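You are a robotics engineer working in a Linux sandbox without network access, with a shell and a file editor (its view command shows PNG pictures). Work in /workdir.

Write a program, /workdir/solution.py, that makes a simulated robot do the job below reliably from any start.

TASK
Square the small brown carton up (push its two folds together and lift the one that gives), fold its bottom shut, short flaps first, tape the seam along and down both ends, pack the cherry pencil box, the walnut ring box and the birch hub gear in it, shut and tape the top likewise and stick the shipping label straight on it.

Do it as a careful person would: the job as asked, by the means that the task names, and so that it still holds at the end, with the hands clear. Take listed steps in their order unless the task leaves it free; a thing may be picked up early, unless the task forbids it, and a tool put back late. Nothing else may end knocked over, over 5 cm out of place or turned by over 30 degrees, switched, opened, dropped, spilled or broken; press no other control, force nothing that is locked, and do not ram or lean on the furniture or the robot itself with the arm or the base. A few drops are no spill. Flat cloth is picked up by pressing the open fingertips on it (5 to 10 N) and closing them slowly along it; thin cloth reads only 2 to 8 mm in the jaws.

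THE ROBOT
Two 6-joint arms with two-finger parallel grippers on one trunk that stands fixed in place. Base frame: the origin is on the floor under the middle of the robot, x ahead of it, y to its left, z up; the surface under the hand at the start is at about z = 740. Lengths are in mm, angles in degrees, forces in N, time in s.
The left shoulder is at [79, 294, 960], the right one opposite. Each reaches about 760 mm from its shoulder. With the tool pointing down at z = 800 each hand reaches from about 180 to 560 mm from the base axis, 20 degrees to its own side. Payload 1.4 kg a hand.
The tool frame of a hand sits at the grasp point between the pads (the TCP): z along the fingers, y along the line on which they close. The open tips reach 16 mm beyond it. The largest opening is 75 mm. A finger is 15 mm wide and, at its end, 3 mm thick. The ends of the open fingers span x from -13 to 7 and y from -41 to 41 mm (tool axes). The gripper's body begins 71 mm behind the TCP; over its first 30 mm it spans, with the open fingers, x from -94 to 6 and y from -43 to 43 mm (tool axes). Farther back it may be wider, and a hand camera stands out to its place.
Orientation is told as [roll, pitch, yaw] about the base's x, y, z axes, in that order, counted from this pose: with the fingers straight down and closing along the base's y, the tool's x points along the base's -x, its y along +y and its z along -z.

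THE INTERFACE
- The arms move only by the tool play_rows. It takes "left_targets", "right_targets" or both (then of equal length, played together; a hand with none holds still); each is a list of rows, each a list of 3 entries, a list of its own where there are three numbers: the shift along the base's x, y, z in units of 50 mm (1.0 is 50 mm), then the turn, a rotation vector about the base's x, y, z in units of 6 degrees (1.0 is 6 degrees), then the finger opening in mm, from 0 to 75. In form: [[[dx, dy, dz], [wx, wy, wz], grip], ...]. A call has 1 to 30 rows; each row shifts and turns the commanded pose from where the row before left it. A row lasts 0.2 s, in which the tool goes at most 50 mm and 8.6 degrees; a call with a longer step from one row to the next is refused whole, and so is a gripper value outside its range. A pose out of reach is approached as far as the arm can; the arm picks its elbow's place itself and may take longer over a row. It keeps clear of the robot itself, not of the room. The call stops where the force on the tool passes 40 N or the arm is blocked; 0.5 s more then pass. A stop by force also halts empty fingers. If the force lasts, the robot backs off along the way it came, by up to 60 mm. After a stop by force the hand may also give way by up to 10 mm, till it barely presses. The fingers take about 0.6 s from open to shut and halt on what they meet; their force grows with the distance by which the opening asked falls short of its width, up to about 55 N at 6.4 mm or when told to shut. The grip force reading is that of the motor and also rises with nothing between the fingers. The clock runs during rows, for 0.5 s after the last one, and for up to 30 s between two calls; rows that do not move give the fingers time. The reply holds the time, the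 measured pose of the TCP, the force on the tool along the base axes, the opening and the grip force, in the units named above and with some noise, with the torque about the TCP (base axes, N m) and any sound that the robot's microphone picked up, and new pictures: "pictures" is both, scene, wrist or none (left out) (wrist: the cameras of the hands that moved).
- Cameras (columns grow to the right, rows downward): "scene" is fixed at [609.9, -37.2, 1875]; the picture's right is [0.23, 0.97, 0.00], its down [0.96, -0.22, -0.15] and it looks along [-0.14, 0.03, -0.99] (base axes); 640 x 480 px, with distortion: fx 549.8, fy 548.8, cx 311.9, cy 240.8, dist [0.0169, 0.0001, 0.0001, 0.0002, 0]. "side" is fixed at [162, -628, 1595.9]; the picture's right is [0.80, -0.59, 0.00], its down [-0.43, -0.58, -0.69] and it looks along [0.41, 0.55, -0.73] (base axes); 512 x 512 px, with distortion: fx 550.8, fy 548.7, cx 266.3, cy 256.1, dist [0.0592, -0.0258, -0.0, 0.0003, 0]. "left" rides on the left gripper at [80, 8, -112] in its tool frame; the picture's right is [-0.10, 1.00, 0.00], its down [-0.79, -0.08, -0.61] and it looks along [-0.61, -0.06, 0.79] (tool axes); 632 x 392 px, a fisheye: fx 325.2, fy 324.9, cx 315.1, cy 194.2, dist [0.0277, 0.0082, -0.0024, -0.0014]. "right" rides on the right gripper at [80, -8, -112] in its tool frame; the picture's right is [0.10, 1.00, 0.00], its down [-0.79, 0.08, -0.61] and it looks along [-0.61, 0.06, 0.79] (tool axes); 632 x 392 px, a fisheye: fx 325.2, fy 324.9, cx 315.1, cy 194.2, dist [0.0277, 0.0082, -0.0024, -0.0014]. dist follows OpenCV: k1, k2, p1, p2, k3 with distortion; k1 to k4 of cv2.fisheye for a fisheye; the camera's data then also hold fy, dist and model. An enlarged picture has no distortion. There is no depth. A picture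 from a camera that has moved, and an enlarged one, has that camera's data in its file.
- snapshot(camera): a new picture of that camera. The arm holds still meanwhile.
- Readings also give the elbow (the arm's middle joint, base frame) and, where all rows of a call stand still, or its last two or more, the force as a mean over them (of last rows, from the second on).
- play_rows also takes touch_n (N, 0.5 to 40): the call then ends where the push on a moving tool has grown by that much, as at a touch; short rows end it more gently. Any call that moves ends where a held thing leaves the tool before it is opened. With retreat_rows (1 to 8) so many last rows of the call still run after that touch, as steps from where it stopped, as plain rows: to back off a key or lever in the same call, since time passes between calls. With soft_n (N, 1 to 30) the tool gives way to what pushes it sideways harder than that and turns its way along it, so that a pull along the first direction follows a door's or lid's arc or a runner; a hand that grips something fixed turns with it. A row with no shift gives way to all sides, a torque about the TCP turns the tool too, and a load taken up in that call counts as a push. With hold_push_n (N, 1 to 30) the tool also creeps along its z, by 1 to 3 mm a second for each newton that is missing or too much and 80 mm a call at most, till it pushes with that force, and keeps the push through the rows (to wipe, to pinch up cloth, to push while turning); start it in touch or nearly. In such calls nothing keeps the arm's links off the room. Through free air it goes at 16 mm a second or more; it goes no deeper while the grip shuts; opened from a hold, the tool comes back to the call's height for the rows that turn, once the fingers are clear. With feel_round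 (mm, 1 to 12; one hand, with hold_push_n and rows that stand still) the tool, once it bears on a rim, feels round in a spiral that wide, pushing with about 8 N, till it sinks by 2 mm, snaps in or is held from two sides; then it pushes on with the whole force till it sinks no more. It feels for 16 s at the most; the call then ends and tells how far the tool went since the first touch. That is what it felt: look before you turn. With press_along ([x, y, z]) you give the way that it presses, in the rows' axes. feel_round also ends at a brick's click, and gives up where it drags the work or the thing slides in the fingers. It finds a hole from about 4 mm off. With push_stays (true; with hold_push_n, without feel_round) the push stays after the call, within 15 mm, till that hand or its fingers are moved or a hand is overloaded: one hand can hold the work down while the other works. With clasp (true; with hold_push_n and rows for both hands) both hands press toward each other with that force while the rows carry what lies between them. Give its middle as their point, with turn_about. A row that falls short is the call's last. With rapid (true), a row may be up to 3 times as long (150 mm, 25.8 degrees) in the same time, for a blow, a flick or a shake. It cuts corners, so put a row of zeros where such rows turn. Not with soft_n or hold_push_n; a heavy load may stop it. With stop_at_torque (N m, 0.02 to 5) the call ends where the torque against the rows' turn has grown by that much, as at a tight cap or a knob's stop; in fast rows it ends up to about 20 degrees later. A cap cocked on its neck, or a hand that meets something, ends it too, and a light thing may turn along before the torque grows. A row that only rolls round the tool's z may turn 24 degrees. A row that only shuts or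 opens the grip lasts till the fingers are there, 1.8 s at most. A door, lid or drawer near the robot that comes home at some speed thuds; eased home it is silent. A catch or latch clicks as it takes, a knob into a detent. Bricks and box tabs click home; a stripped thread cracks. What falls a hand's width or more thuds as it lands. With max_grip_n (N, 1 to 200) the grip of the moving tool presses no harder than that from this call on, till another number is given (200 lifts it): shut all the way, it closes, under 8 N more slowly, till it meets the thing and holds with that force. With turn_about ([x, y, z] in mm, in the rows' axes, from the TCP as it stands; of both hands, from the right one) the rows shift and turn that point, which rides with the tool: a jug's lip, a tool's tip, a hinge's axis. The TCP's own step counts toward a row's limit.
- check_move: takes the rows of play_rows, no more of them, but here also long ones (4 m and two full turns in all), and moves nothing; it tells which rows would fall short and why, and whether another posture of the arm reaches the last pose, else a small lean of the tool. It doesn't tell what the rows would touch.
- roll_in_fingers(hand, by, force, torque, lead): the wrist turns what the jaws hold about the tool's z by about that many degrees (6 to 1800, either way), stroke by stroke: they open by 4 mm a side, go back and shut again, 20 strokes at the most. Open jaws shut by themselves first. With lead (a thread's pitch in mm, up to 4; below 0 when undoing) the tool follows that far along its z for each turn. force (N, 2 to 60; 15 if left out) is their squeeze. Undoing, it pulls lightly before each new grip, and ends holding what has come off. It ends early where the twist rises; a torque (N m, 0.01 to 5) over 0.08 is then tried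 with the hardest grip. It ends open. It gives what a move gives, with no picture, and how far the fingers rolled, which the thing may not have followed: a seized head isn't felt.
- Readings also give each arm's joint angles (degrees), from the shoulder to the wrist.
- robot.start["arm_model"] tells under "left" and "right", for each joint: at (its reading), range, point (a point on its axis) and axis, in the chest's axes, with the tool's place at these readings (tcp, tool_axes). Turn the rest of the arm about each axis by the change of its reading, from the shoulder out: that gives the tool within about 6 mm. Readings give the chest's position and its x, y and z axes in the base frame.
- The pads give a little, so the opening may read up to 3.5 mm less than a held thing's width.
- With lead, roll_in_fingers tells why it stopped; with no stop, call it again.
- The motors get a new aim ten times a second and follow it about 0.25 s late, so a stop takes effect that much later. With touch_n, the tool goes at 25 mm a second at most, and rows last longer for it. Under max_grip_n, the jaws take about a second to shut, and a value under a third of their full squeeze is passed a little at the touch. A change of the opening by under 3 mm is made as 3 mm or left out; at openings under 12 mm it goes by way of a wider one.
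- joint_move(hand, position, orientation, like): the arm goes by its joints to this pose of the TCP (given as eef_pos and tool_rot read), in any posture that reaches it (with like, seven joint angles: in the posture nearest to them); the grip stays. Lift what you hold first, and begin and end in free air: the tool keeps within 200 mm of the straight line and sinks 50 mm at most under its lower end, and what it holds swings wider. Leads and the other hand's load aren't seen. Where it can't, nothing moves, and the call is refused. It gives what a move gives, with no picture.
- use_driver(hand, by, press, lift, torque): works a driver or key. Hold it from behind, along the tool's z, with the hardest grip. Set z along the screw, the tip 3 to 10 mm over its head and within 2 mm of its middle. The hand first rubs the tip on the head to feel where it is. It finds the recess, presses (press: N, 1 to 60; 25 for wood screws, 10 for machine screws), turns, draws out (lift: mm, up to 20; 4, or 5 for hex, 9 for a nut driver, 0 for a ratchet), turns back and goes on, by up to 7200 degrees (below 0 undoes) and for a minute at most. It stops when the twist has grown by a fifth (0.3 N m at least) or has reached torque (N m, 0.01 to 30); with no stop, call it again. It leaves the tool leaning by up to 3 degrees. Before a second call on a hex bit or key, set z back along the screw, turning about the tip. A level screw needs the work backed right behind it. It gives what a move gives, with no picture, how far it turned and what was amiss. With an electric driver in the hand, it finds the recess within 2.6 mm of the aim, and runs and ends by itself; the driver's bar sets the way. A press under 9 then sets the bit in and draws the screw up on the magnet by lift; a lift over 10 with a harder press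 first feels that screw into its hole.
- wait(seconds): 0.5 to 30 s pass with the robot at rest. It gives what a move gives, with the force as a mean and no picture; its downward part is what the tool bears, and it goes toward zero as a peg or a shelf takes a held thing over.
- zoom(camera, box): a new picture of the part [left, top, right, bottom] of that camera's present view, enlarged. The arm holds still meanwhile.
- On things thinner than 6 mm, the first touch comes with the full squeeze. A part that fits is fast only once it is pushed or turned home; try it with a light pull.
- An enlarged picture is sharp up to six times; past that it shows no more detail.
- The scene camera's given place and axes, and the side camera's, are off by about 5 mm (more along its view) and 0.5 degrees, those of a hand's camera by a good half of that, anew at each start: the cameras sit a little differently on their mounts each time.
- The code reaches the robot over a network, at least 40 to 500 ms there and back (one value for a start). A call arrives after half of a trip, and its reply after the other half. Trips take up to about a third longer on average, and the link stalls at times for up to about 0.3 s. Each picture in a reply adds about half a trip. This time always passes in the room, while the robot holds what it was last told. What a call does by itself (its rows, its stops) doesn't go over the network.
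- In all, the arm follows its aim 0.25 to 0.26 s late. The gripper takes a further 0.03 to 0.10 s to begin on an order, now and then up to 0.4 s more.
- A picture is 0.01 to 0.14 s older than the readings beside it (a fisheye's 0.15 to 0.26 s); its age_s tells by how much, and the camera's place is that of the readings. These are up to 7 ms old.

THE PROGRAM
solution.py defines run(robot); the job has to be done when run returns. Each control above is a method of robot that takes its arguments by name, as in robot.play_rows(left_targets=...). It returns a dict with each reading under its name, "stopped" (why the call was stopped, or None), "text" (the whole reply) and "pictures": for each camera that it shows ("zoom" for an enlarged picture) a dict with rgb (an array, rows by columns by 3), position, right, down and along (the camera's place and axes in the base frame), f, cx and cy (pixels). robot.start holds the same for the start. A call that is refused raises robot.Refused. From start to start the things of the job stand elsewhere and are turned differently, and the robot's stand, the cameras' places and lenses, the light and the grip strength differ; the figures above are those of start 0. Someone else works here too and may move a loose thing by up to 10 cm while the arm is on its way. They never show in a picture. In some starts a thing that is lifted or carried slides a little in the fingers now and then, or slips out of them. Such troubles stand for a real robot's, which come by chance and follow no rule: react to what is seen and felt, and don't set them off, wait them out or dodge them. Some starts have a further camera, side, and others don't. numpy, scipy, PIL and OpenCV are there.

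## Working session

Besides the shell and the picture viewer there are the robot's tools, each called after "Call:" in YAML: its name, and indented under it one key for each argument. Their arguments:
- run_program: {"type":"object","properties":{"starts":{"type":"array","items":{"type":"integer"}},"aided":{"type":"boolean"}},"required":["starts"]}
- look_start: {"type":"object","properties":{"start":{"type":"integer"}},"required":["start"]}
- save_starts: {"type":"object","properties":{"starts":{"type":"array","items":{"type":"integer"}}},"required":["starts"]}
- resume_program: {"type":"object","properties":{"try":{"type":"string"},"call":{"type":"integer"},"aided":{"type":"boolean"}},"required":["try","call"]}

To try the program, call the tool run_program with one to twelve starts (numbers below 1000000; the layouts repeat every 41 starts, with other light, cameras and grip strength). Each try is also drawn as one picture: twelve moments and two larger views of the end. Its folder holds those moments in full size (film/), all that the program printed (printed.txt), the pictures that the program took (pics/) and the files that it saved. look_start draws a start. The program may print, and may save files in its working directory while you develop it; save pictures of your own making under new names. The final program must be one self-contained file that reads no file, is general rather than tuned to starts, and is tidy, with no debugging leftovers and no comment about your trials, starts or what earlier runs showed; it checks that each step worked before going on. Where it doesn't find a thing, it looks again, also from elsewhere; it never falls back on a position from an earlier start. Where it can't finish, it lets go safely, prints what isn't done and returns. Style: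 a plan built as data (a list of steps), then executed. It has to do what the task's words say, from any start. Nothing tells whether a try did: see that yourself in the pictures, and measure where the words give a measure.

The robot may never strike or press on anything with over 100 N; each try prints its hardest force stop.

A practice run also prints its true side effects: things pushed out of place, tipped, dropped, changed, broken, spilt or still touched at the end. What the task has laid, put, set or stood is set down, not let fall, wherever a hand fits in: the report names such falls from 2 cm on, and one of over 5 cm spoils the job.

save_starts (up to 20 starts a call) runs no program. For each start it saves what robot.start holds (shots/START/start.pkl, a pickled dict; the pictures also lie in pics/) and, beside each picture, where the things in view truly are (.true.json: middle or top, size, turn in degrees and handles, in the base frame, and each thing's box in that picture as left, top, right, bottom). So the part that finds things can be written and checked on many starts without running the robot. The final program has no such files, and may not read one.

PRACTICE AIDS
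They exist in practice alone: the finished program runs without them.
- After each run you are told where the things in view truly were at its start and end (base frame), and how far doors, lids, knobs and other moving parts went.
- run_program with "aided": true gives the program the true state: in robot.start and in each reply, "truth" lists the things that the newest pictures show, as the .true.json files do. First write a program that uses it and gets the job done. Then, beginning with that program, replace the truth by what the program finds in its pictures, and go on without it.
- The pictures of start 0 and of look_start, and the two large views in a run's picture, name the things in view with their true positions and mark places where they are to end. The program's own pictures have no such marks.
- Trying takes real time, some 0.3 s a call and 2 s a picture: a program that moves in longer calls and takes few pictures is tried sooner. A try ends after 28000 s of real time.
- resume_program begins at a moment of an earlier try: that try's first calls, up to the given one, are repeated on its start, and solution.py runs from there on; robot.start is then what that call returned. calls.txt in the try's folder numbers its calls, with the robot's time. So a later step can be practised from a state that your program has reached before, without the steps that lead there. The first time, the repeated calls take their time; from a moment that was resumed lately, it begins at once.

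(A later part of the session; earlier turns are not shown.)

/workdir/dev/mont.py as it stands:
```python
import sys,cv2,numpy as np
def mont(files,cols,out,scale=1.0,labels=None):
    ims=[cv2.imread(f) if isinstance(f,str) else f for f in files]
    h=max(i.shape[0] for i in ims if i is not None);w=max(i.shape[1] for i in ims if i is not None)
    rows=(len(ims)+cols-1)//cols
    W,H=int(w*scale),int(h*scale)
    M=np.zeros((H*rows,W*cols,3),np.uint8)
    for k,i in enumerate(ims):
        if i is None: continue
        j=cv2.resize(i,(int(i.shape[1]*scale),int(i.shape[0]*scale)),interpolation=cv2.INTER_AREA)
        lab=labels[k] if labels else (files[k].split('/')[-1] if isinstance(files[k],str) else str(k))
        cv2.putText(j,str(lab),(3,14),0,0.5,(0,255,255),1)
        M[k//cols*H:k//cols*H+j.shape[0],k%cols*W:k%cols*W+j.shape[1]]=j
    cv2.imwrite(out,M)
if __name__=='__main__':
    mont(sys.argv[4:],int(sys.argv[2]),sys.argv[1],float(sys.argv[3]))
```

View /workdir/dev/m0.png

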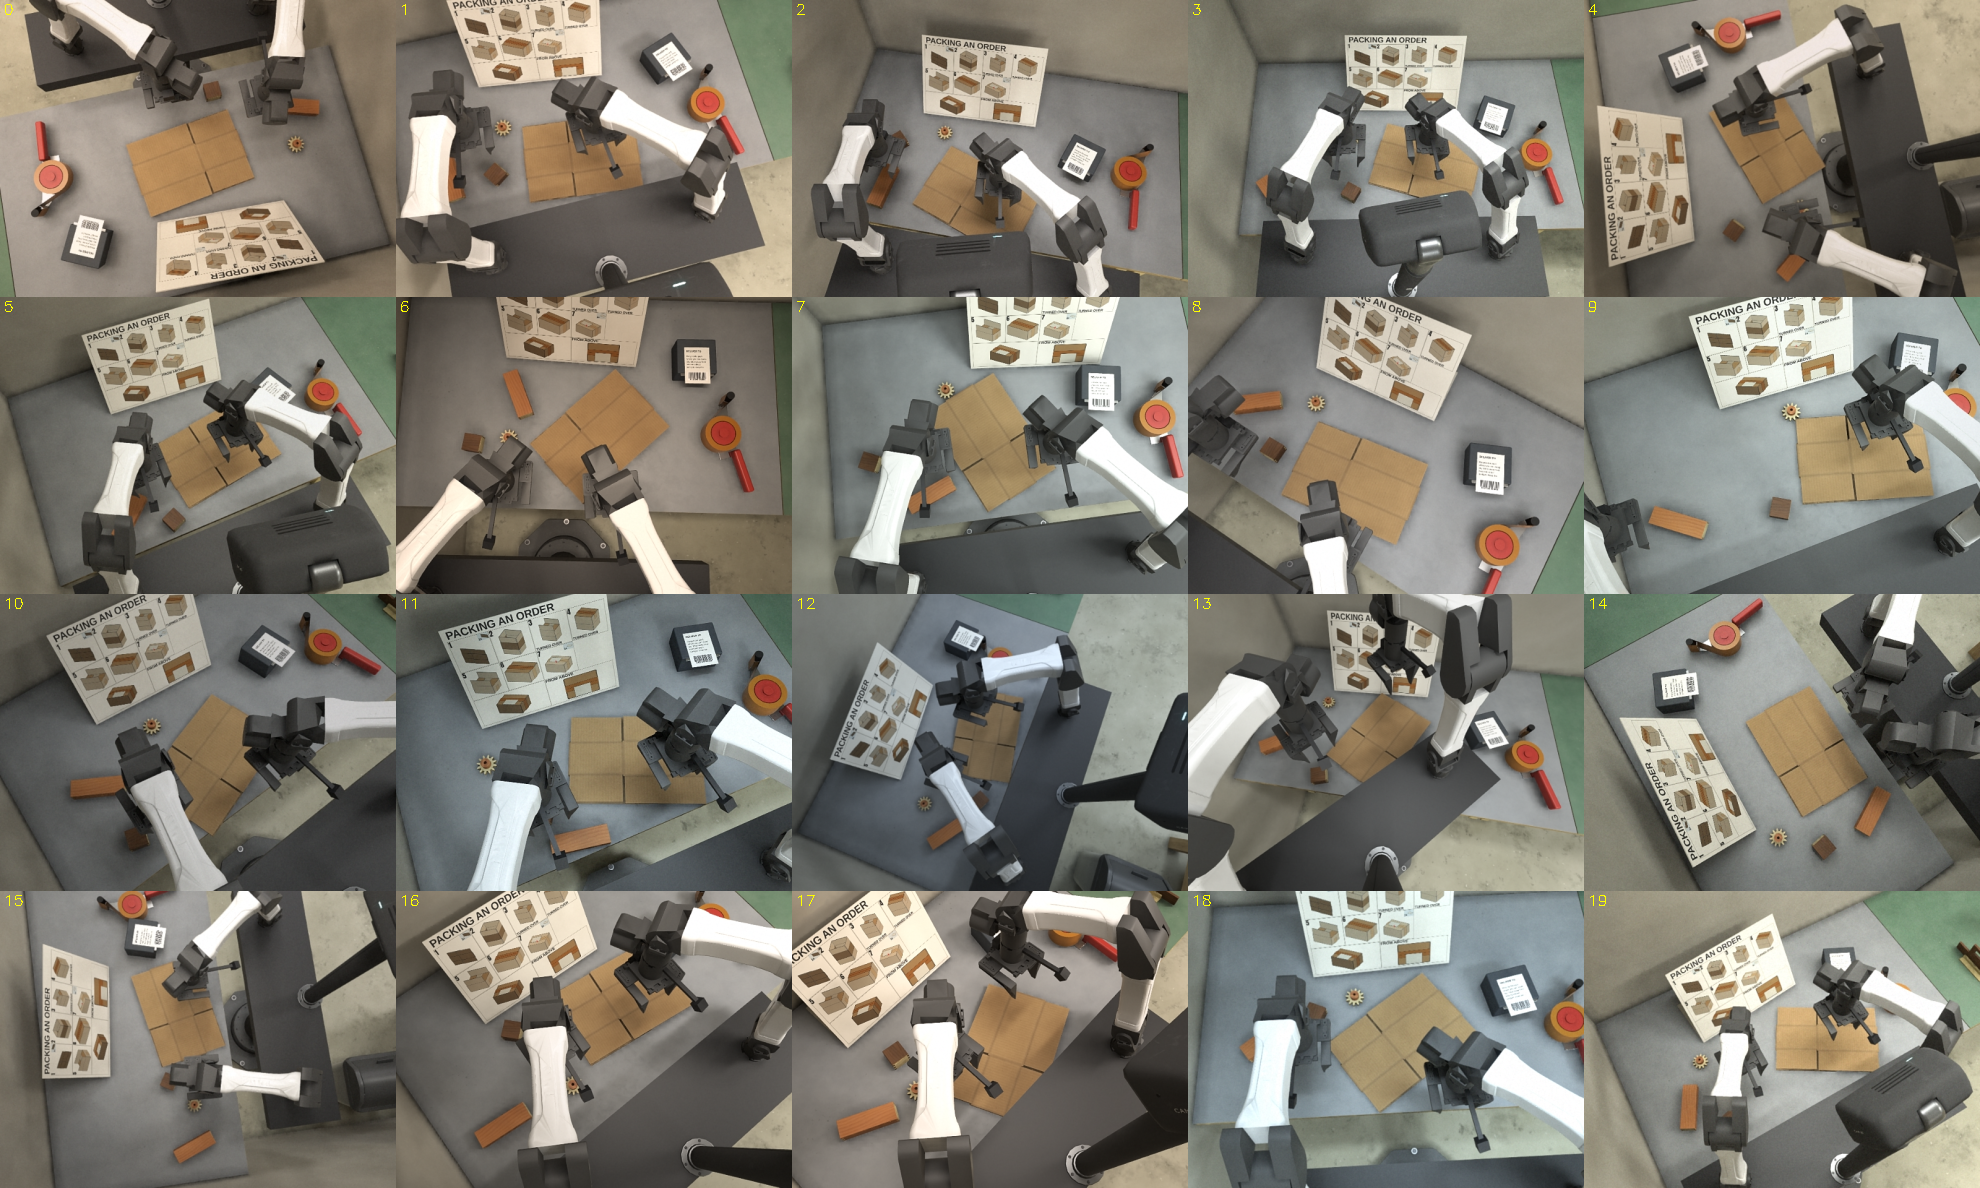

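View /workdir/dev/m1.png

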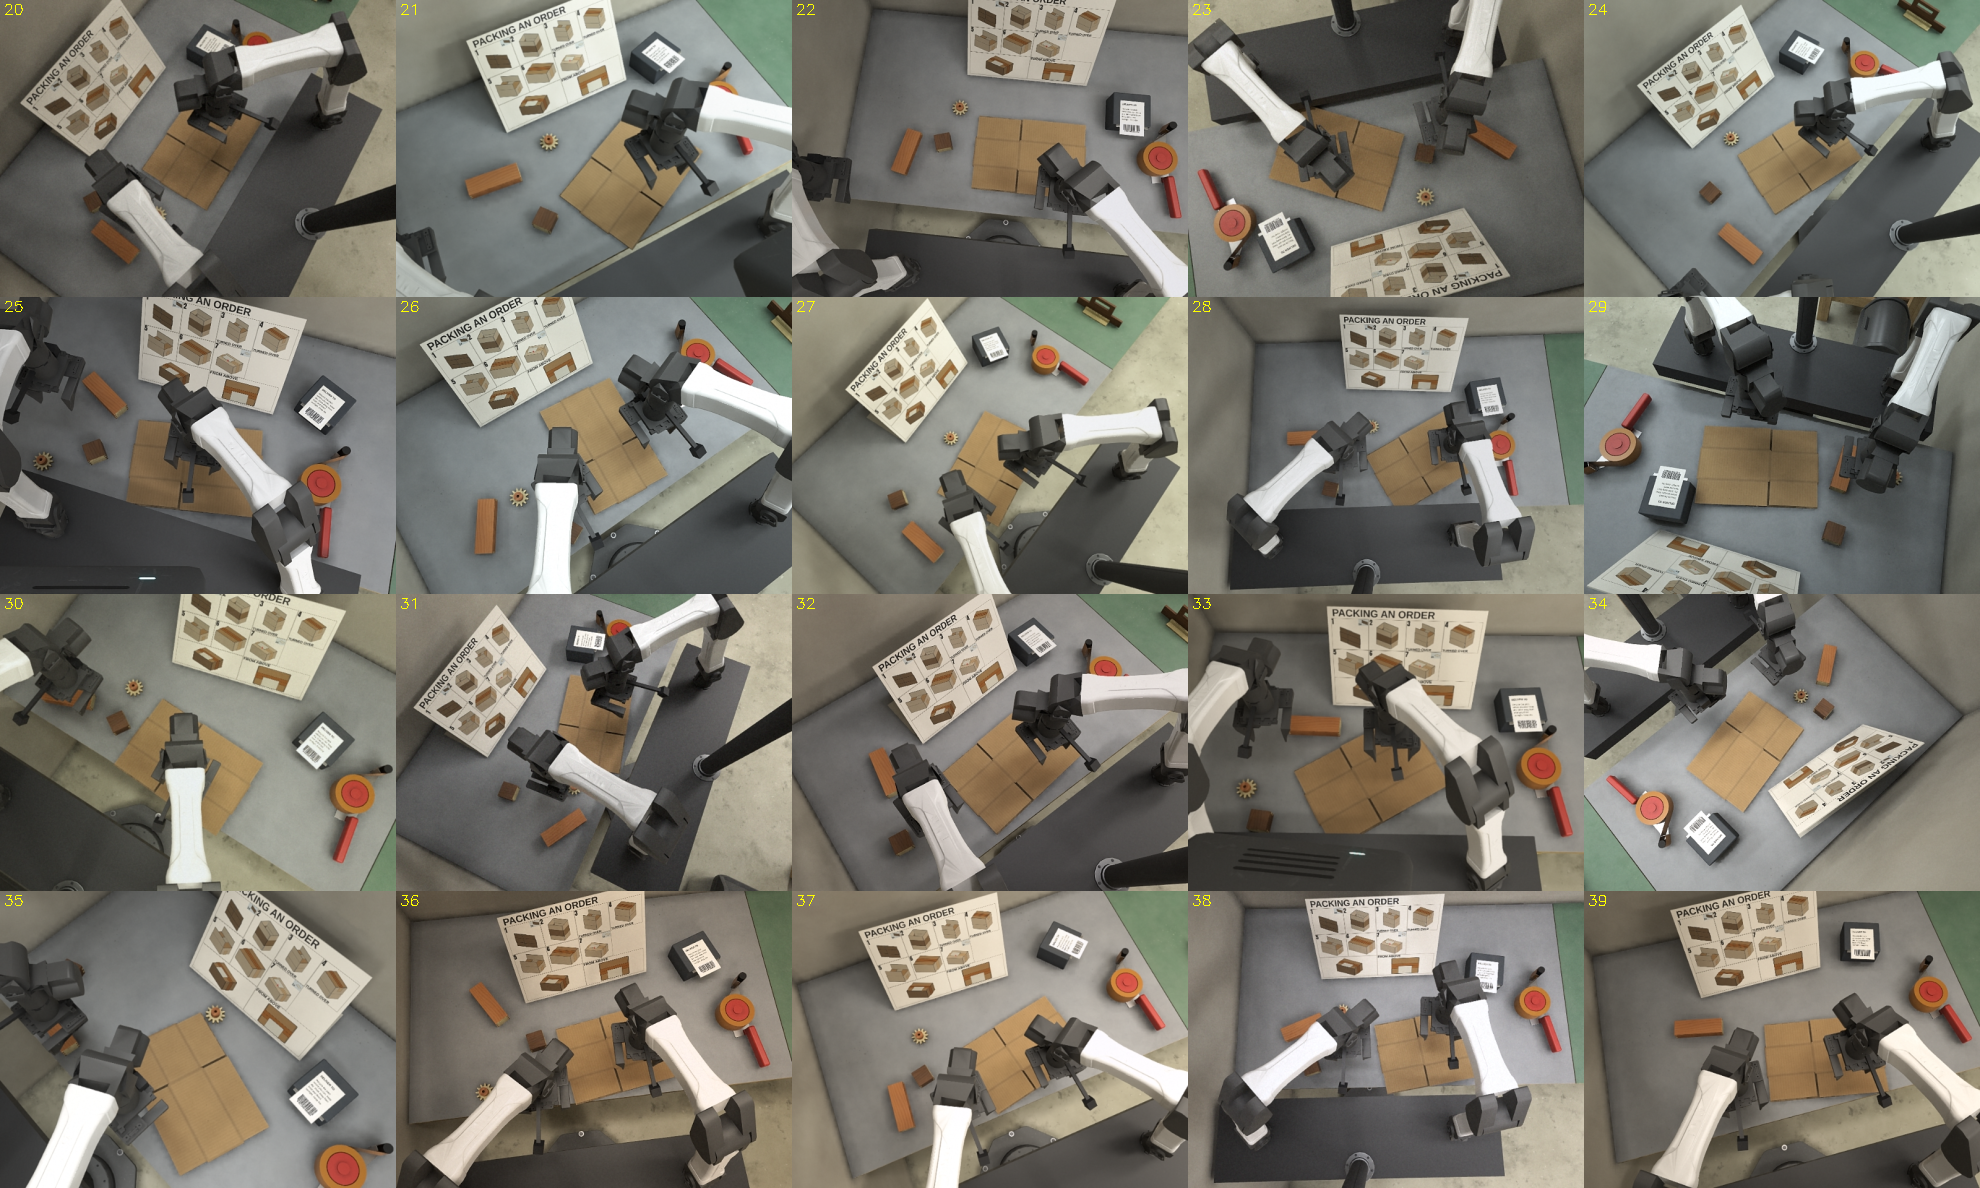

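```bash
cd /workdir; cat > solution.py <<'E'
import numpy as np, cv2
def run(robot):
    def sv(n,r,c='zoom'):
        cv2.imwrite(n+'.png', r['pictures'][c]['rgb'][:,:,::-1])
        print(n,{k:v for k,v in r['pictures'][c].items() if k!='rgb'})
    print(robot.start.get('truth'))
    print(dir(robot))
    r=robot.zoom(camera='side',box=[220,60,410,310]); print(r['text']); sv('z_a',r)
    r=robot.zoom(camera='scene',box=[240,330,500,480]); sv('z_b',r)
    r=robot.zoom(camera='scene',box=[10,190,150,360]); sv('z_c',r)
    r=robot.zoom(camera='side',box=[350,310,490,430]); sv('z_d',r)
    r=robot.zoom(camera='side',box=[300,420,470,512]); sv('z_e',r)
    r=robot.zoom(camera='side',box=[110,210,340,410]); sv('z_f',r)
E
```

```text
(no output)
```

Call:
run_program:
  starts: [0]
  aided: true

```text
start 0: the program ran to its end; ended at 2 s after 6 calls; force stops 0; side effects: none; picture: runs/003_start0/film.png
truly, at the start (base frame, mm): small brown carton middle [480.0, 52.0, 742.0], turned -83.0 degrees; cherry pencil box middle [389.0, 367.0, 757.0], turned -107.0 degrees; small brown carton inside top [436.0, 47.0, 818.0], turned -83.0 degrees; walnut ring box middle [274.0, 105.0, 760.0], turned -179.0 degrees; birch hub gear middle [512.0, 337.0, 754.0], turned 19.0 degrees; shipping label middle [649.0, -378.0, 815.0], turned -116.0 degrees; small brown carton left bottom flap middle [391.0, 77.0, 748.0], turned to 0.0 degrees (shut 90.0, open 0.0); small brown carton back bottom flap middle [411.0, -107.0, 751.0], turned to 0.0 degrees (shut 90.0, open 0.0); small brown carton front bottom flap middle [392.0, 41.0, 742.0], turned to 0.0 degrees (shut 90.0, open 0.0); small brown carton right bottom flap middle [419.0, -142.0, 744.0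], turned to -0.0 degrees (shut 90.0, open 0.0); small brown carton left wall middle [476.0, 87.0, 748.0], turned to 2.0 degrees (shut 90.0, open 0.0); small brown carton back wall middle [499.0, -96.0, 751.0], turned to 178.0 degrees (shut 90.0, open 0.0); small brown carton left top flap middle [560.0, 98.0, 748.0], turned to 0.0 degrees (shut 90.0, open 0.0); small brown carton right wall middle [503.0, -131.0, 744.0], turned to 2.0 degrees (shut 90.0, open 0.0); small brown carton front top flap middle [568.0, 64.0, 742.0], turned to 0.0 degrees (shut 90.0, open 0.0); small brown carton back top flap middle [587.0, -85.0, 751.0], turned to 0.0 degrees (shut 90.0, open 0.0)
truly, at the end (base frame, mm): small brown carton middle [480.0, 52.0, 742.0], turned -83.0 degrees; cherry pencil box middle [389.0, 367.0, 757.0], turned -107.0 degrees; small brown carton inside top [436.0, 47.0, 818.0], turned -83.0 degrees; walnut ring box middle [274.0, 105.0, 760.0], turned -179.0 degrees; birch hub gear middle [512.0, 337.0, 754.0], turned 19.0 degrees; shipping label middle [649.0, -378.0, 815.0], turned -116.0 degrees; small brown carton left bottom flap middle [391.0, 77.0, 748.0], turned to 0.0 degrees (shut 90.0, open 0.0); small brown carton back bottom flap middle [411.0, -107.0, 751.0], turned to 0.0 degrees (shut 90.0, open 0.0); small brown carton front bottom flap middle [392.0, 41.0, 742.0], turned to 0.0 degrees (shut 90.0, open 0.0); small brown carton right bottom flap middle [419.0, -142.0, 744.0], turned to -0.0 degrees (shut 90.0, open 0.0); small brown carton left wall middle [476.0, 87.0, 748.0], turned to 2.0 degrees (shut 90.0, open 0.0); small brown carton back wall middle [499.0, -96.0, 751.0], turned to 178.0 degrees (shut 90.0, open 0.0); small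 brown carton left top flap middle [560.0, 98.0, 748.0], turned to 0.0 degrees (shut 90.0, open 0.0); small brown carton right wall middle [503.0, -131.0, 744.0], turned to 2.0 degrees (shut 90.0, open 0.0); small brown carton front top flap middle [568.0, 64.0, 742.0], turned to 0.0 degrees (shut 90.0, open 0.0); small brown carton back top flap middle [587.0, -85.0, 751.0], turned to 0.0 degrees (shut 90.0, open 0.0)
truly, parts that move: small brown carton left bottom flap turns from 90 (shut) to 0 (open) degrees: 0 at the start, 0 to 0 on the way, 0 at the end; small brown carton back bottom flap turns from 90 (shut) to 0 (open) degrees: 0 at the start, 0 to 0 on the way, 0 at the end; small brown carton front bottom flap turns from 90 (shut) to 0 (open) degrees: 0 at the start, 0 to 0 on the way, 0 at the end; small brown carton right bottom flap turns from 90 (shut) to 0 (open) degrees: -0 at the start, -0 to -0 on the way, -0 at the end; small brown carton left wall turns from 90 (shut) to 0 (open) degrees: 2 at the start, 2 to 2 on the way, 2 at the end; small brown carton back wall turns from 90 (shut) to 0 (open) degrees: 178 at the start, 178 to 178 on the way, 178 at the end; small brown carton left top flap turns from 90 (shut) to 0 (open) degrees: 0 at the start, 0 to 0 on the way, 0 at the end; small brown carton right wall turns from 90 (shut) to 0 (open) degrees: 2 at the start, 2 to 2 on the way, 2 at the end
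s', 'axis': [-0.99, -0.13, 0.0], 'pivot': [494.0, -57.0, 743.0], 'now': 2.0, 'shut_open': [90.0, 0.0]}, {'name': 'small brown carton front top flap', 'centre': [568.0, 64.0, 742.0], 'handles': [[598.0, 67.0, 742.0]], 'moves': 'turns', 'axis': [0.13, -0.99, 0.0], 'pivot': [530.0, 59.0, 742.0], 'now': 0.0, 'shut_open': [90.0, 0.0]}, {'name': 'small brown carton back top flap', 'centre': [587.0, -85.0, 751.0], 'handles': [[617.0, -81.0, 751.0]], 'moves': 'turns', 'axis': [-0.13, 0.99, 0.0], 'pivot': [549.0, -90.0, 751.0], 'now': 0.0, 'shut_open': [90.0, 0.0]}]
['Refused', '__class__', '__delattr__', '__dict__', '__dir__', '__doc__', '__eq__', '__firstlineno__', '__format__', '__ge__', '__getattr__', '__getattribute__', '__getstate__', '__gt__', '__hash__', '__init__', '__init_subclass__', '__le__', '__lt__', '__module__', '__ne__', '__new__', '__reduce__', '__reduce_ex__', '__repr__', '__setattr__', '__sizeof__', '__static_attributes__', '__str__', '__subclasshook__', '__weakref__', '_answer', '_n', 'start']
2.05 times; it has an f, cx and cy of its own
z_a {'position': array([ 162. , -628. , 1595.9]), 'right': array([ 0.8037, -0.595 ,  0.    ]), 'down': array([-0.433 , -0.585 , -0.6857]), 'along': array([ 0.408 ,  0.5512, -0.7278]), 'f': 1130.3, 'cx': 156.5, 'cy': 400.9, 'age_s': 0.056}
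z_b {'position': array([ 609.9,  -37.2, 1875. ]), 'right': array([0.2258, 0.9742, 0.    ]), 'down': array([ 0.9635, -0.2234, -0.1477]), 'along': array([-0.1439,  0.0334, -0.989 ]), 'f': 1356.5, 'cx': 177.2, 'cy': -125.0, 'age_s': 0.085}
z_c {'position': array([ 609.9,  -37.2, 1875. ]), 'right': array([0.2258, 0.9742, 0.    ]), 'down': array([ 0.9635, -0.2234, -0.1477]), 'along': array([-0.1439,  0.0334, -0.989 ]), 'f': 1552.5, 'cx': 922.9, 'cy': 143.4, 'age_s': 0.092}
z_d {'position': array([ 162. , -628. , 1595.9]), 'right': array([ 0.8037, -0.595 ,  0.    ]), 'down': array([-0.433 , -0.585 , -0.6857]), 'along': array([ 0.408 ,  0.5512, -0.7278]), 'f': 2037.0, 'cx': -307.5, 'cy': -163.8, 'age_s': 0.098}
z_e {'position': array([ 162. , -628. , 1595.9]), 'right': array([ 0.8037, -0.595 ,  0.    ]), 'down': array([-0.433 , -0.585 , -0.6857]), 'along': array([ 0.408 ,  0.5512, -0.7278]), 'f': 1678.6, 'cx': -101.5, 'cy': -293.2, 'age_s': 0.095}
z_f {'position': array([ 162. , -628. , 1595.9]), 'right': array([ 0.8037, -0.595 ,  0.    ]), 'down': array([-0.433 , -0.585 , -0.6857]), 'along': array([ 0.408 ,  0.5512, -0.7278]), 'f': 1231.0, 'cx': 347.5, 'cy': 135.7, 'age_s': 0.046}
```

```bash
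cd /workdir; ls -R runs/003_start0 | head -60; cat runs/003_start0/calls.txt; python3 dev/mont.py dev/t.png 3 1.0 runs/003_start0/z_*.png
```

```text
runs/003_start0:
calls.txt
film
film.png
pics
printed.txt
solution.py
z_a.png
z_b.png
z_c.png
z_d.png
z_e.png
z_f.png

runs/003_start0/film:
00_0s.png
01_0s.png
02_0s.png
03_0s.png
04_0s.png
05_0s.png
06_2s.png
07_2s.png
08_2s.png
09_2s.png
10_2s.png
11_2s.png

runs/003_start0/pics:
000_left.json
000_left.png
000_right.json
000_right.png
000_scene.json
000_scene.png
000_side.json
000_side.png
001_zoom.json
001_zoom.png
002_zoom.json
002_zoom.png
003_zoom.json
003_zoom.png
004_zoom.json
004_zoom.png
005_zoom.json
005_zoom.png
006_zoom.json
006_zoom.png
1 0.2 s zoom
2 0.5 s zoom
3 0.8 s zoom
4 1.2 s zoom
5 1.5 s zoom
6 1.9 s zoom
```

View /workdir/dev/t.png

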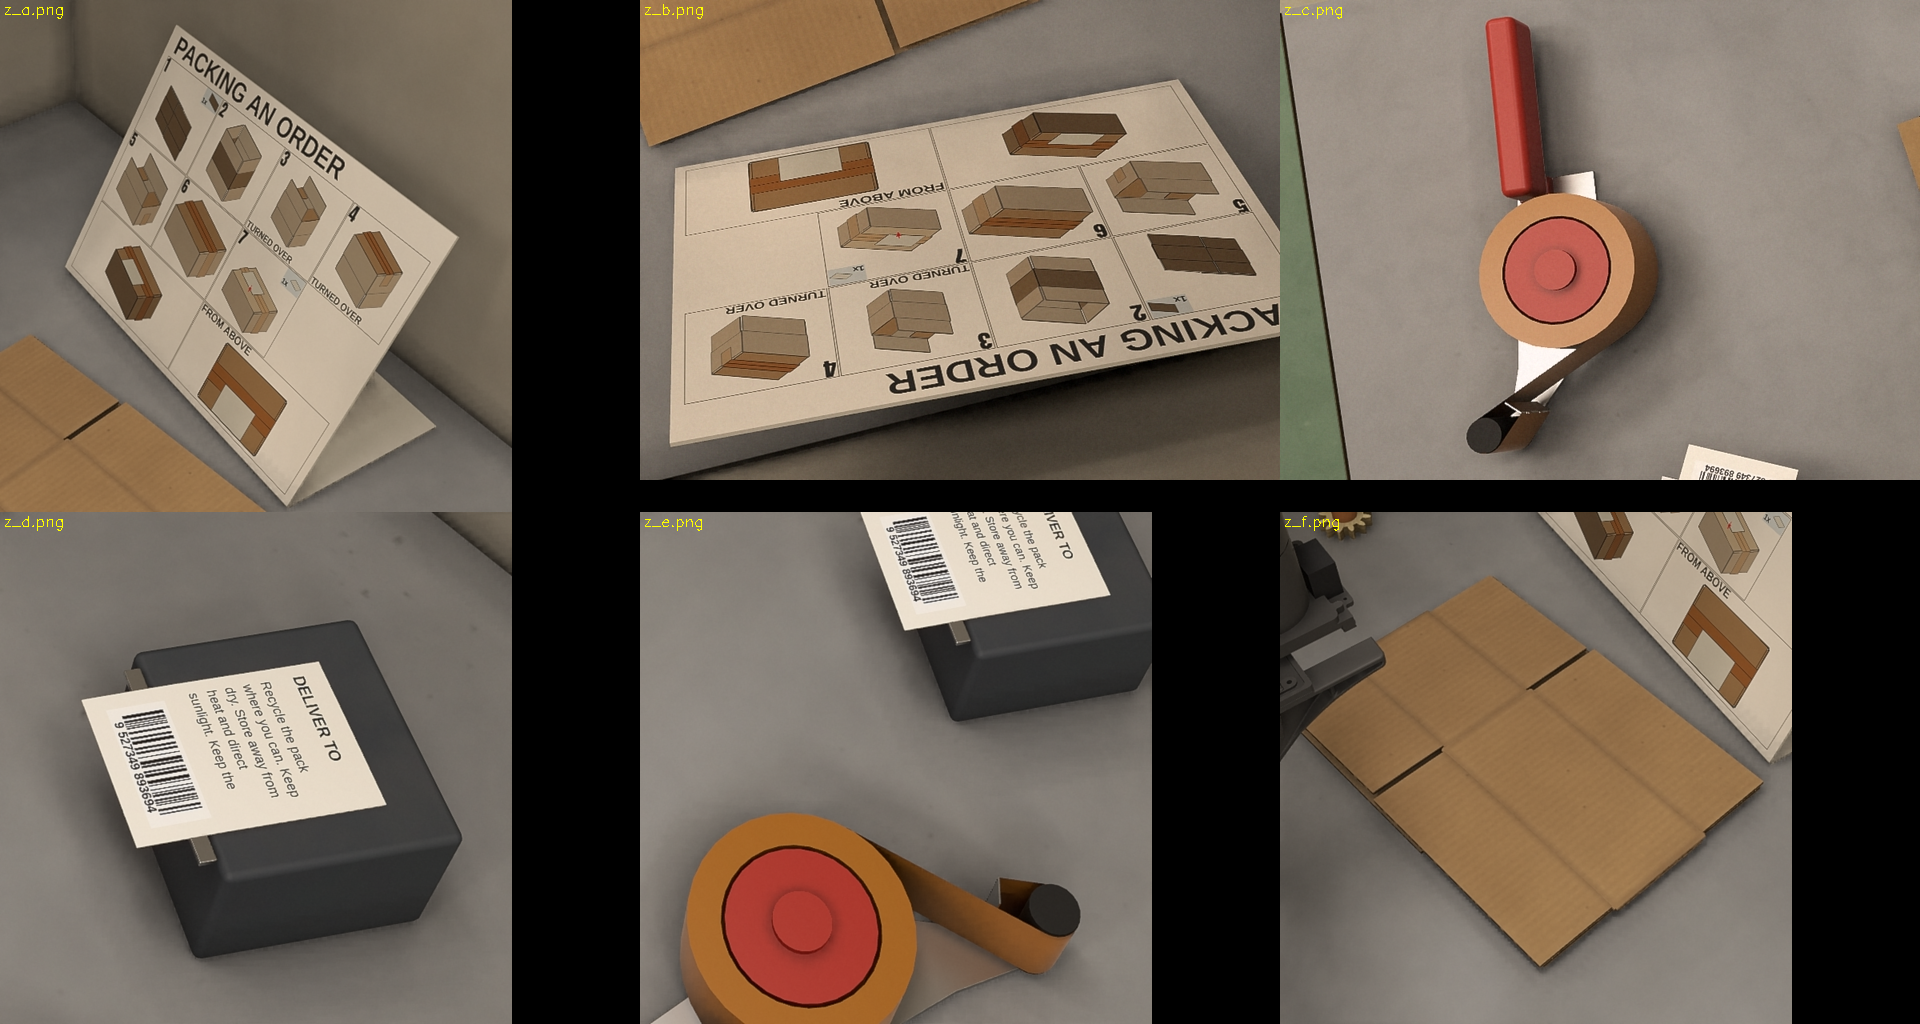

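```bash
cd /workdir; cat > solution.py <<'E'
import numpy as np, cv2
def run(robot):
    def sv(n,r,c='zoom'):
        cv2.imwrite(n+'.png', r['pictures'][c]['rgb'][:,:,::-1])
    r=robot.zoom(camera='scene',box=[205,5,305,80]); sv('z_a',r)
    r=robot.zoom(camera='scene',box=[305,5,405,80]); sv('z_b',r)
    r=robot.zoom(camera='scene',box=[205,55,305,130]); sv('z_c',r)
    r=robot.zoom(camera='scene',box=[305,70,405,145]); sv('z_d',r)
    r=robot.zoom(camera='scene',box=[205,90,305,165]); sv('z_e',r)
    r=robot.zoom(camera='scene',box=[500,130,610,220]); sv('z_f',r)
E
python3 -c "
import json,pickle,glob
for i in range(40):
  s=pickle.load(open(f'shots/{i}/start.pkl','rb'))
  print(i, list(s['pictures']), s['left_eef_pos'], s['left_tool_rot'], s['right_eef_pos'], s['right_tool_rot'], s['chest position'], s['pictures']['scene']['position'], s['pictures']['scene']['f'])
  seen={}
  for f in glob.glob(f'shots/{i}/pics/*.true.json'):
    for x in json.load(open(f))['things']: seen[x['name']]=x
  for k in seen:
    if 'gun' in k or 'leaflet' in k or 'feeder' in k : print('    ',{a:b for a,b in seen[k].items() if a!='box'})
" | sed 's/\.0\b//g'
```

```text
0 ['scene', 'right', 'left', 'side'] [340.6, 203.2, 955] [-0.4, -0.9, -0.6] [271, -45.3, 953] [-0.4, -1.1, 0.9] [-0.2, -0.2, 960] [ 609.9  -37.2 1875. ] 549.8
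1 ['scene', 'right', 'left', 'side'] [333.2, 265.6, 994.3] [0.2, -0.6, -0.2] [272.7, -40.9, 989.4] [-0.3, -1.3, 0.9] [-0.1, 0.1, 960] [ 107.6   24.  1865.6] 563.6
2 ['scene', 'right', 'left', 'side'] [297.2, 355.6, 952.8] [0.3, -0.4, -1.3] [270.1, -2, 955.4] [0.9, -0.1, 1.2] [-0.1, -0.1, 960.2] [ -93.1  -35.8 2063.6] 654.2
     {'name': 'label feeder', 'centre': [530, -253, 777], 'size': [120, 118, 75], 'yaw': -110, 'tilt': 0, 'foot_top_z': [740, 815]}
3 ['scene', 'right', 'left', 'side'] [291.3, 160.4, 1020.1] [-1.3, 0.1, -0.5] [322.2, -85.6, 954.9] [1, -0.5, 1.1] [-0.2, -0, 960] [-142.8   69.7 2138.6] 654.2
4 ['scene', 'right', 'left', 'side'] [313.7, 110.1, 954.1] [-1.3, -0.3, -1.1] [380.4, -203.5, 954.6] [1.1, -0.5, 0.4] [-0.2, 0, 960.1] [4.0750e+02 6.0000e-01 1.8669e+03] 527.9
5 ['scene', 'right', 'left', 'side'] [305.9, 132.4, 954.3] [-1.3, -0.4, -0.6] [306.5, -128.1, 954.1] [1.3, -0.3, 0.7] [0, 0, 959.9] [ -25.4  143.7 2043.9] 654.2
6 ['scene', 'right', 'left', 'side'] [320, 92.1, 955.1] [-1, -0.5, -1] [294.7, -155.3, 979.8] [1.2, 0.1, 0.4] [-0.1, 0, 959.8] [ 332.4  -98.3 1839.3] 572.5
7 ['scene', 'right', 'left', 'side'] [336.7, 208.5, 953] [0, -0.6, -0.8] [319.6, -92.8, 954.7] [0.3, -0.5, 1.3] [0.2, 0, 960] [ 253.1   86.4 1810.4] 558.2
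     {'name': 'label feeder', 'centre': [551, -308, 777], 'size': [120, 118, 75], 'yaw': -100, 'tilt': 0, 'foot_top_z': [740, 815]}
8 ['scene', 'right', 'left', 'side'] [308.1, 251.2, 1025.7] [0.1, -0.8, -0.6] [268.3, -56.1, 953.3] [0.1, -1, 1] [-0.1, 0, 960.1] [ 312.2 -168.7 1841.3] 610.9
9 ['scene', 'right', 'left', 'side'] [291.3, 406.6, 951.2] [0.4, 2.1, 0.8] [333.1, -213.8, 953.2] [0.7, -0.8, 0.5] [-0.1, -0, 960.3] [ 171.9   99.5 1876.1] 654.2
10 ['scene', 'right', 'left', 'side'] [348.6, 241.8, 984.1] [-0.1, -0.8, -0.6] [268.9, -37.7, 954.6] [1.4, -0.1, 0.9] [-0, -0.1, 960.1] [ 209.8  286.7 1767.8] 592
11 ['scene', 'right', 'left', 'side'] [311.8, 125.2, 983.3] [-0.9, -0.7, -0.4] [293.6, -155.8, 984.1] [1.3, -0.1, 0.5] [-0, 0.1, 960.2] [ 170.1   92.4 1777.3] 626.3
12 ['scene', 'right', 'left', 'side'] [322.1, 84, 955.7] [-1.6, -0.2, -0.7] [308.6, -129.3, 1007.8] [-0.1, -0.8, 1.1] [0, 0.1, 960] [ 219.5  149.  1867.7] 454.3
13 ['scene', 'right', 'left', 'side'] [268.5, -29.9, 981.9] [-1.7, 0.2, -1.2] [319, -345, 975.8] [-1.2, -0.3, 1.1] [0, 0.1, 960.1] [   4.8  -37.4 1481.5] 327
14 ['scene', 'right', 'left', 'side'] [258.1, 82.1, 1019.6] [-1.4, 0.2, -0.8] [256.4, -87.7, 1000.2] [1.2, 0, 1.1] [0, 0.1, 960] [ 634.    32.5 1827.9] 537.2
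15 ['scene', 'right', 'left', 'side'] [330.1, 226, 1002.9] [0.7, -1.3, -0.2] [323.3, -82.1, 954.2] [0.1, -0.7, 1.1] [0, 0.2, 959.9] [ 410.6  215.1 2181.8] 620
16 ['scene', 'right', 'left', 'side'] [309, 124.8, 979.2] [-0.6, -0.4, -0.9] [302.9, -139, 982] [1.5, -0.1, 0.6] [-0, -0, 960.1] [ 154.   189.8 1787.4] 591.1
     {'name': 'label feeder', 'centre': [476, -413, 777], 'size': [120, 118, 75], 'yaw': -83, 'tilt': 0, 'foot_top_z': [740, 815]}
     {'name': 'carton leaflet', 'centre': [695, 1, 873], 'size': [420, 193, 265], 'yaw': -92, 'tilt': 0, 'foot_top_z': [740, 1005]}
17 ['scene', 'right', 'left', 'side'] [264.3, 64.6, 994.4] [-1, -0.1, -0.7] [334.4, -213, 952.8] [0.5, -0.7, 0.6] [0, -0, 960] [  56.4  230.8 1809.2] 654.2
18 ['scene', 'right', 'left', 'side'] [376, 300.8, 953.1] [0.1, -0.6, -0.8] [268.4, -22.6, 955.3] [1.3, 0.5, 1.1] [-0, 0, 959.9] [ 160.9  139.3 1787.8] 614.4
19 ['scene', 'right', 'left', 'side'] [309.7, 118.2, 954.3] [-1.3, -0.1, -1.1] [276.5, -185, 1019.2] [1.3, 0.3, 0.5] [-0, 0.2, 960.2] [ -60.4  243.3 2108.4] 654.2
20 ['scene', 'right', 'left', 'side'] [332.1, 217.5, 953.1] [0, -0.8, -0.6] [265.2, -64.3, 993.8] [0.2, -0.6, 1.2] [0.1, 0, 960] [ 185.1  242.1 1769.5] 519.4
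21 ['scene', 'right', 'left', 'side'] [264.8, 455.1, 1013.7] [0.2, 1, 1] [254.5, -93.5, 1008.3] [1.3, 0, 0.9] [0, -0, 959.9] [  35.4  211.9 1841.6] 654.2
22 ['scene', 'right', 'left', 'side'] [228, 499.2, 1014.5] [0.9, 0.3, 0.6] [269.2, -69, 1000.8] [0.7, -2, 0.9] [-0, -0.1, 960] [ 226.1   96.6 1828.6] 530.8
23 ['scene', 'right', 'left', 'side'] [287.7, 170.1, 993] [-1.4, -0.3, -0.3] [312.4, -113.1, 955.2] [1.7, -0.3, 0.6] [-0.1, -0.2, 960] [ 484.7    3.9 1835.9] 571.2
     {'name': 'label feeder', 'centre': [547, -306, 777], 'size': [120, 118, 75], 'yaw': -74, 'tilt': 0, 'foot_top_z': [740, 815]}
24 ['scene', 'right', 'left', 'side'] [221.4, 501.2, 1002.4] [1.1, 0.4, 0.7] [269.6, -37, 954.4] [0.7, -0.5, 1] [0, -0.1, 960.1] [ 169.8  311.4 1848.1] 525.2
25 ['scene', 'right', 'left', 'side'] [315.1, 366.3, 991.3] [0.8, -0.9, -1.3] [268, 17.3, 956.2] [1.3, 0.4, 1.4] [0.2, 0.2, 960] [  54.7  -48.8 1833.9] 638.4
26 ['scene', 'right', 'left', 'side'] [324.5, 88, 953.7] [0, -0.9, -0.6] [356.2, -167, 953.9] [1.2, -0.1, 0.5] [-0.1, 0, 960] [ 240.5  108.  1743.7] 544.9
     {'name': 'label feeder', 'centre': [497, -321, 777], 'size': [120, 118, 75], 'yaw': -99, 'tilt': 0, 'foot_top_z': [740, 815]}
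     {'name': 'red tape gun', 'centre': [500, -520, 769], 'size': [307, 125, 58], 'yaw': 16, 'tilt': 0, 'foot_top_z': [740, 798], 'handles': [[415, -562, 769]]}
27 ['scene', 'right', 'left', 'side'] [304.7, 133.7, 953.9] [-1.2, 0, -0.6] [259.1, -76, 1015.5] [1.4, 0.2, 1] [-0.2, 0, 959.9] [ 259.3  169.6 1842.5] 490.7
28 ['scene', 'right', 'left', 'side'] [273.2, 39.9, 985.9] [-0.2, -1.6, -0.8] [293.2, -268.5, 952.8] [-0.1, -1, 0.4] [0, 0, 959.9] [ 164.9  -56.7 1858.1] 475.9
     {'name': 'red tape gun', 'centre': [337, -515, 769], 'size': [307, 125, 58], 'yaw': 3, 'tilt': 0, 'foot_top_z': [740, 798], 'handles': [[245, -537, 769]]}
     {'name': 'label feeder', 'centre': [565, -470, 777], 'size': [120, 118, 75], 'yaw': -83, 'tilt': 0, 'foot_top_z': [740, 815]}
29 ['scene', 'right', 'left', 'side'] [316, 238.8, 952.8] [-0.5, -0.6, -0.5] [270.8, -53.1, 1007] [-0.1, -1.5, 1.1] [-0.1, -0.1, 959.9] [ 655.8  108.1 1737.3] 537.3
30 ['scene', 'right', 'left', 'side'] [353.6, 250.7, 953.7] [0.5, -1.2, -0.4] [320.3, -94.7, 954] [0, -0.8, 1.2] [0, 0.1, 959.8] [ 266.9 -169.8 1839.4] 599
31 ['scene', 'right', 'left', 'side'] [310.7, 243.9, 989.6] [-0.3, -0.3, -0.5] [266.1, -46.4, 954.1] [1.5, 0.2, 1.2] [-0.1, -0.1, 960.1] [ 209.3  369.4 1758.1] 469.7
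32 ['scene', 'right', 'left', 'side'] [294.3, 264.8, 952.7] [-0.2, -0.4, -0.2] [268.1, -62.6, 953.4] [-0.3, -1.1, 1.1] [-0.1, 0.1, 960] [ 102.4  275.4 1806.4] 582
33 ['scene', 'right', 'left', 'side'] [370.8, 203.1, 953.5] [-0.1, -0.6, -0.6] [323.1, -84.1, 954.1] [0.1, -0.8, 1.2] [0.2, 0.3, 960] [ -19.1  -73.4 1833. ] 654.2
34 ['scene', 'right', 'left', 'side'] [344.6, 196.1, 953.3] [0, -0.6, -0.6] [267.5, -40.7, 955] [1.3, 0.2, 1.1] [0, -0.1, 960.1] [ 682.8  -78.6 1800.8] 486.6
35 ['scene', 'right', 'left', 'side'] [313.1, 110.4, 979.8] [-1, -0.1, -0.8] [303.6, -137.6, 998.3] [1.4, -0.2, 0.7] [-0, -0.1, 959.9] [ 330.7 -338.7 1786.4] 654.2
36 ['scene', 'right', 'left', 'side'] [264.3, 57.2, 956.4] [-1.7, 0.1, -1] [351.4, -179.1, 954.2] [1.5, -0.4, 0.5] [-0.1, 0, 960.1] [ 184.8  -28.9 1845.3] 579.3
37 ['scene', 'right', 'left', 'side'] [303, 140.5, 1001.7] [-1.1, -0.2, -0.4] [315.3, -106.1, 954.3] [1.1, -0.2, 0.8] [-0, 0, 959.9] [ 252.   124.4 1858.2] 547.8
38 ['scene', 'right', 'left', 'side'] [273.8, 19.7, 955.9] [-0.2, -1.2, -1] [319.1, -233.6, 998.5] [1, -0.6, 0.5] [0, 0, 960] [ 162.9  -65.2 1853.5] 506.5
39 ['scene', 'right', 'left', 'side'] [320.6, 88.8, 955.1] [-0.9, -0.3, -1] [344.5, -191.8, 953.4] [0.9, -0.3, 0.7] [0, -0.1, 959.9] [ 210.6   47.5 1807.8] 560.2
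```

Call:
run_program:
  starts: [38]
  aided: true

```text
start 38: the program ran to its end; ended at 3 s after 6 calls; force stops 0; side effects: none; picture: runs/004_start38/film.png
truly, at the start (base frame, mm): small brown carton middle [312.0, -176.0, 742.0], turned -80.0 degrees; cherry pencil box middle [412.0, 204.0, 757.0], turned 112.0 degrees; small brown carton inside top [268.0, -183.0, 818.0], turned -80.0 degrees; walnut ring box middle [270.0, 173.0, 760.0], turned -163.0 degrees; birch hub gear middle [471.0, 65.0, 754.0], turned -38.0 degrees; shipping label middle [570.0, -446.0, 815.0], turned -98.0 degrees; small brown carton left wall middle [306.0, -141.0, 748.0], turned to 2.0 degrees (shut 90.0, open 0.0); small brown carton back wall middle [337.0, -323.0, 751.0], turned to 178.0 degrees (shut 90.0, open 0.0); small brown carton left bottom flap middle [223.0, -155.0, 748.0], turned to 0.0 degrees (shut 90.0, open 0.0); small brown carton front bottom flap middle [225.0, -190.0, 742.0], turned to 0.0 degrees (shut 90.0, open 0.0); small brown carton back bottom flap middle [250.0, -338.0, 751.0], turned to 0.0 degrees (shut 90.0, open 0.0); small brown carton left top flap middle [390.0, -127.0, 748.0], turned to 0.0 degrees (shut 90.0, open 0.0); small brown carton front top flap middle [400.0, -161.0, 742.0], turned to 0.0 degrees (shut 90.0, open 0.0); small brown carton back top flap middle [425.0, -308.0, 751.0], turned to 0.0 degrees (shut 90.0, open 0.0); small brown carton right wall middle [343.0, -358.0, 744.0], turned to 2.0 degrees (shut 90.0, open 0.0); small brown carton right bottom flap middle [259.0, -372.0, 744.0], turned to -0.0 degrees (shut 90.0, open 0.0)
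truly, at the end (base frame, mm): small brown carton middle [312.0, -176.0, 742.0], turned -80.0 degrees; cherry pencil box middle [412.0, 204.0, 757.0], turned 112.0 degrees; small brown carton inside top [268.0, -183.0, 818.0], turned -80.0 degrees; walnut ring box middle [270.0, 173.0, 760.0], turned -163.0 degrees; birch hub gear middle [471.0, 65.0, 754.0], turned -38.0 degrees; shipping label middle [570.0, -446.0, 815.0], turned -98.0 degrees; small brown carton left wall middle [306.0, -141.0, 748.0], turned to 2.0 degrees (shut 90.0, open 0.0); small brown carton back wall middle [337.0, -323.0, 751.0], turned to 178.0 degrees (shut 90.0, open 0.0); small brown carton left bottom flap middle [223.0, -155.0, 748.0], turned to 0.0 degrees (shut 90.0, open 0.0); small brown carton front bottom flap middle [225.0, -190.0, 742.0], turned to 0.0 degrees (shut 90.0, open 0.0); small brown carton back bottom flap middle [250.0, -338.0, 751.0], turned to 0.0 degrees (shut 90.0, open 0.0); small brown carton left top flap middle [390.0, -127.0, 748.0], turned to 0.0 degrees (shut 90.0, open 0.0); small brown carton front top flap middle [400.0, -161.0, 742.0], turned to 0.0 degrees (shut 90.0, open 0.0); small brown carton back top flap middle [425.0, -308.0, 751.0], turned to 0.0 degrees (shut 90.0, open 0.0); small brown carton right wall middle [343.0, -358.0, 744.0], turned to 2.0 degrees (shut 90.0, open 0.0); small brown carton right bottom flap middle [259.0, -372.0, 744.0], turned to -0.0 degrees (shut 90.0, open 0.0)
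truly, parts that move: small brown carton left wall turns from 90 (shut) to 0 (open) degrees: 2 at the start, 2 to 2 on the way, 2 at the end; small brown carton back wall turns from 90 (shut) to 0 (open) degrees: 178 at the start, 178 to 178 on the way, 178 at the end; small brown carton left bottom flap turns from 90 (shut) to 0 (open) degrees: 0 at the start, 0 to 0 on the way, 0 at the end; small brown carton front bottom flap turns from 90 (shut) to 0 (open) degrees: 0 at the start, 0 to 0 on the way, 0 at the end; small brown carton back bottom flap turns from 90 (shut) to 0 (open) degrees: 0 at the start, 0 to 0 on the way, 0 at the end; small brown carton left top flap turns from 90 (shut) to 0 (open) degrees: 0 at the start, 0 to 0 on the way, 0 at the end; small brown carton front top flap turns from 90 (shut) to 0 (open) degrees: 0 at the start, 0 to 0 on the way, 0 at the end; small brown carton back top flap turns from 90 (shut) to 0 (open) degrees: 0 at the start, 0 to 0 on the way, 0 at the end
```

```bash
cd /workdir; python3 dev/mont.py dev/t.png 3 1.0 runs/004_start38/z_*.png
```

```text
(no output)
```

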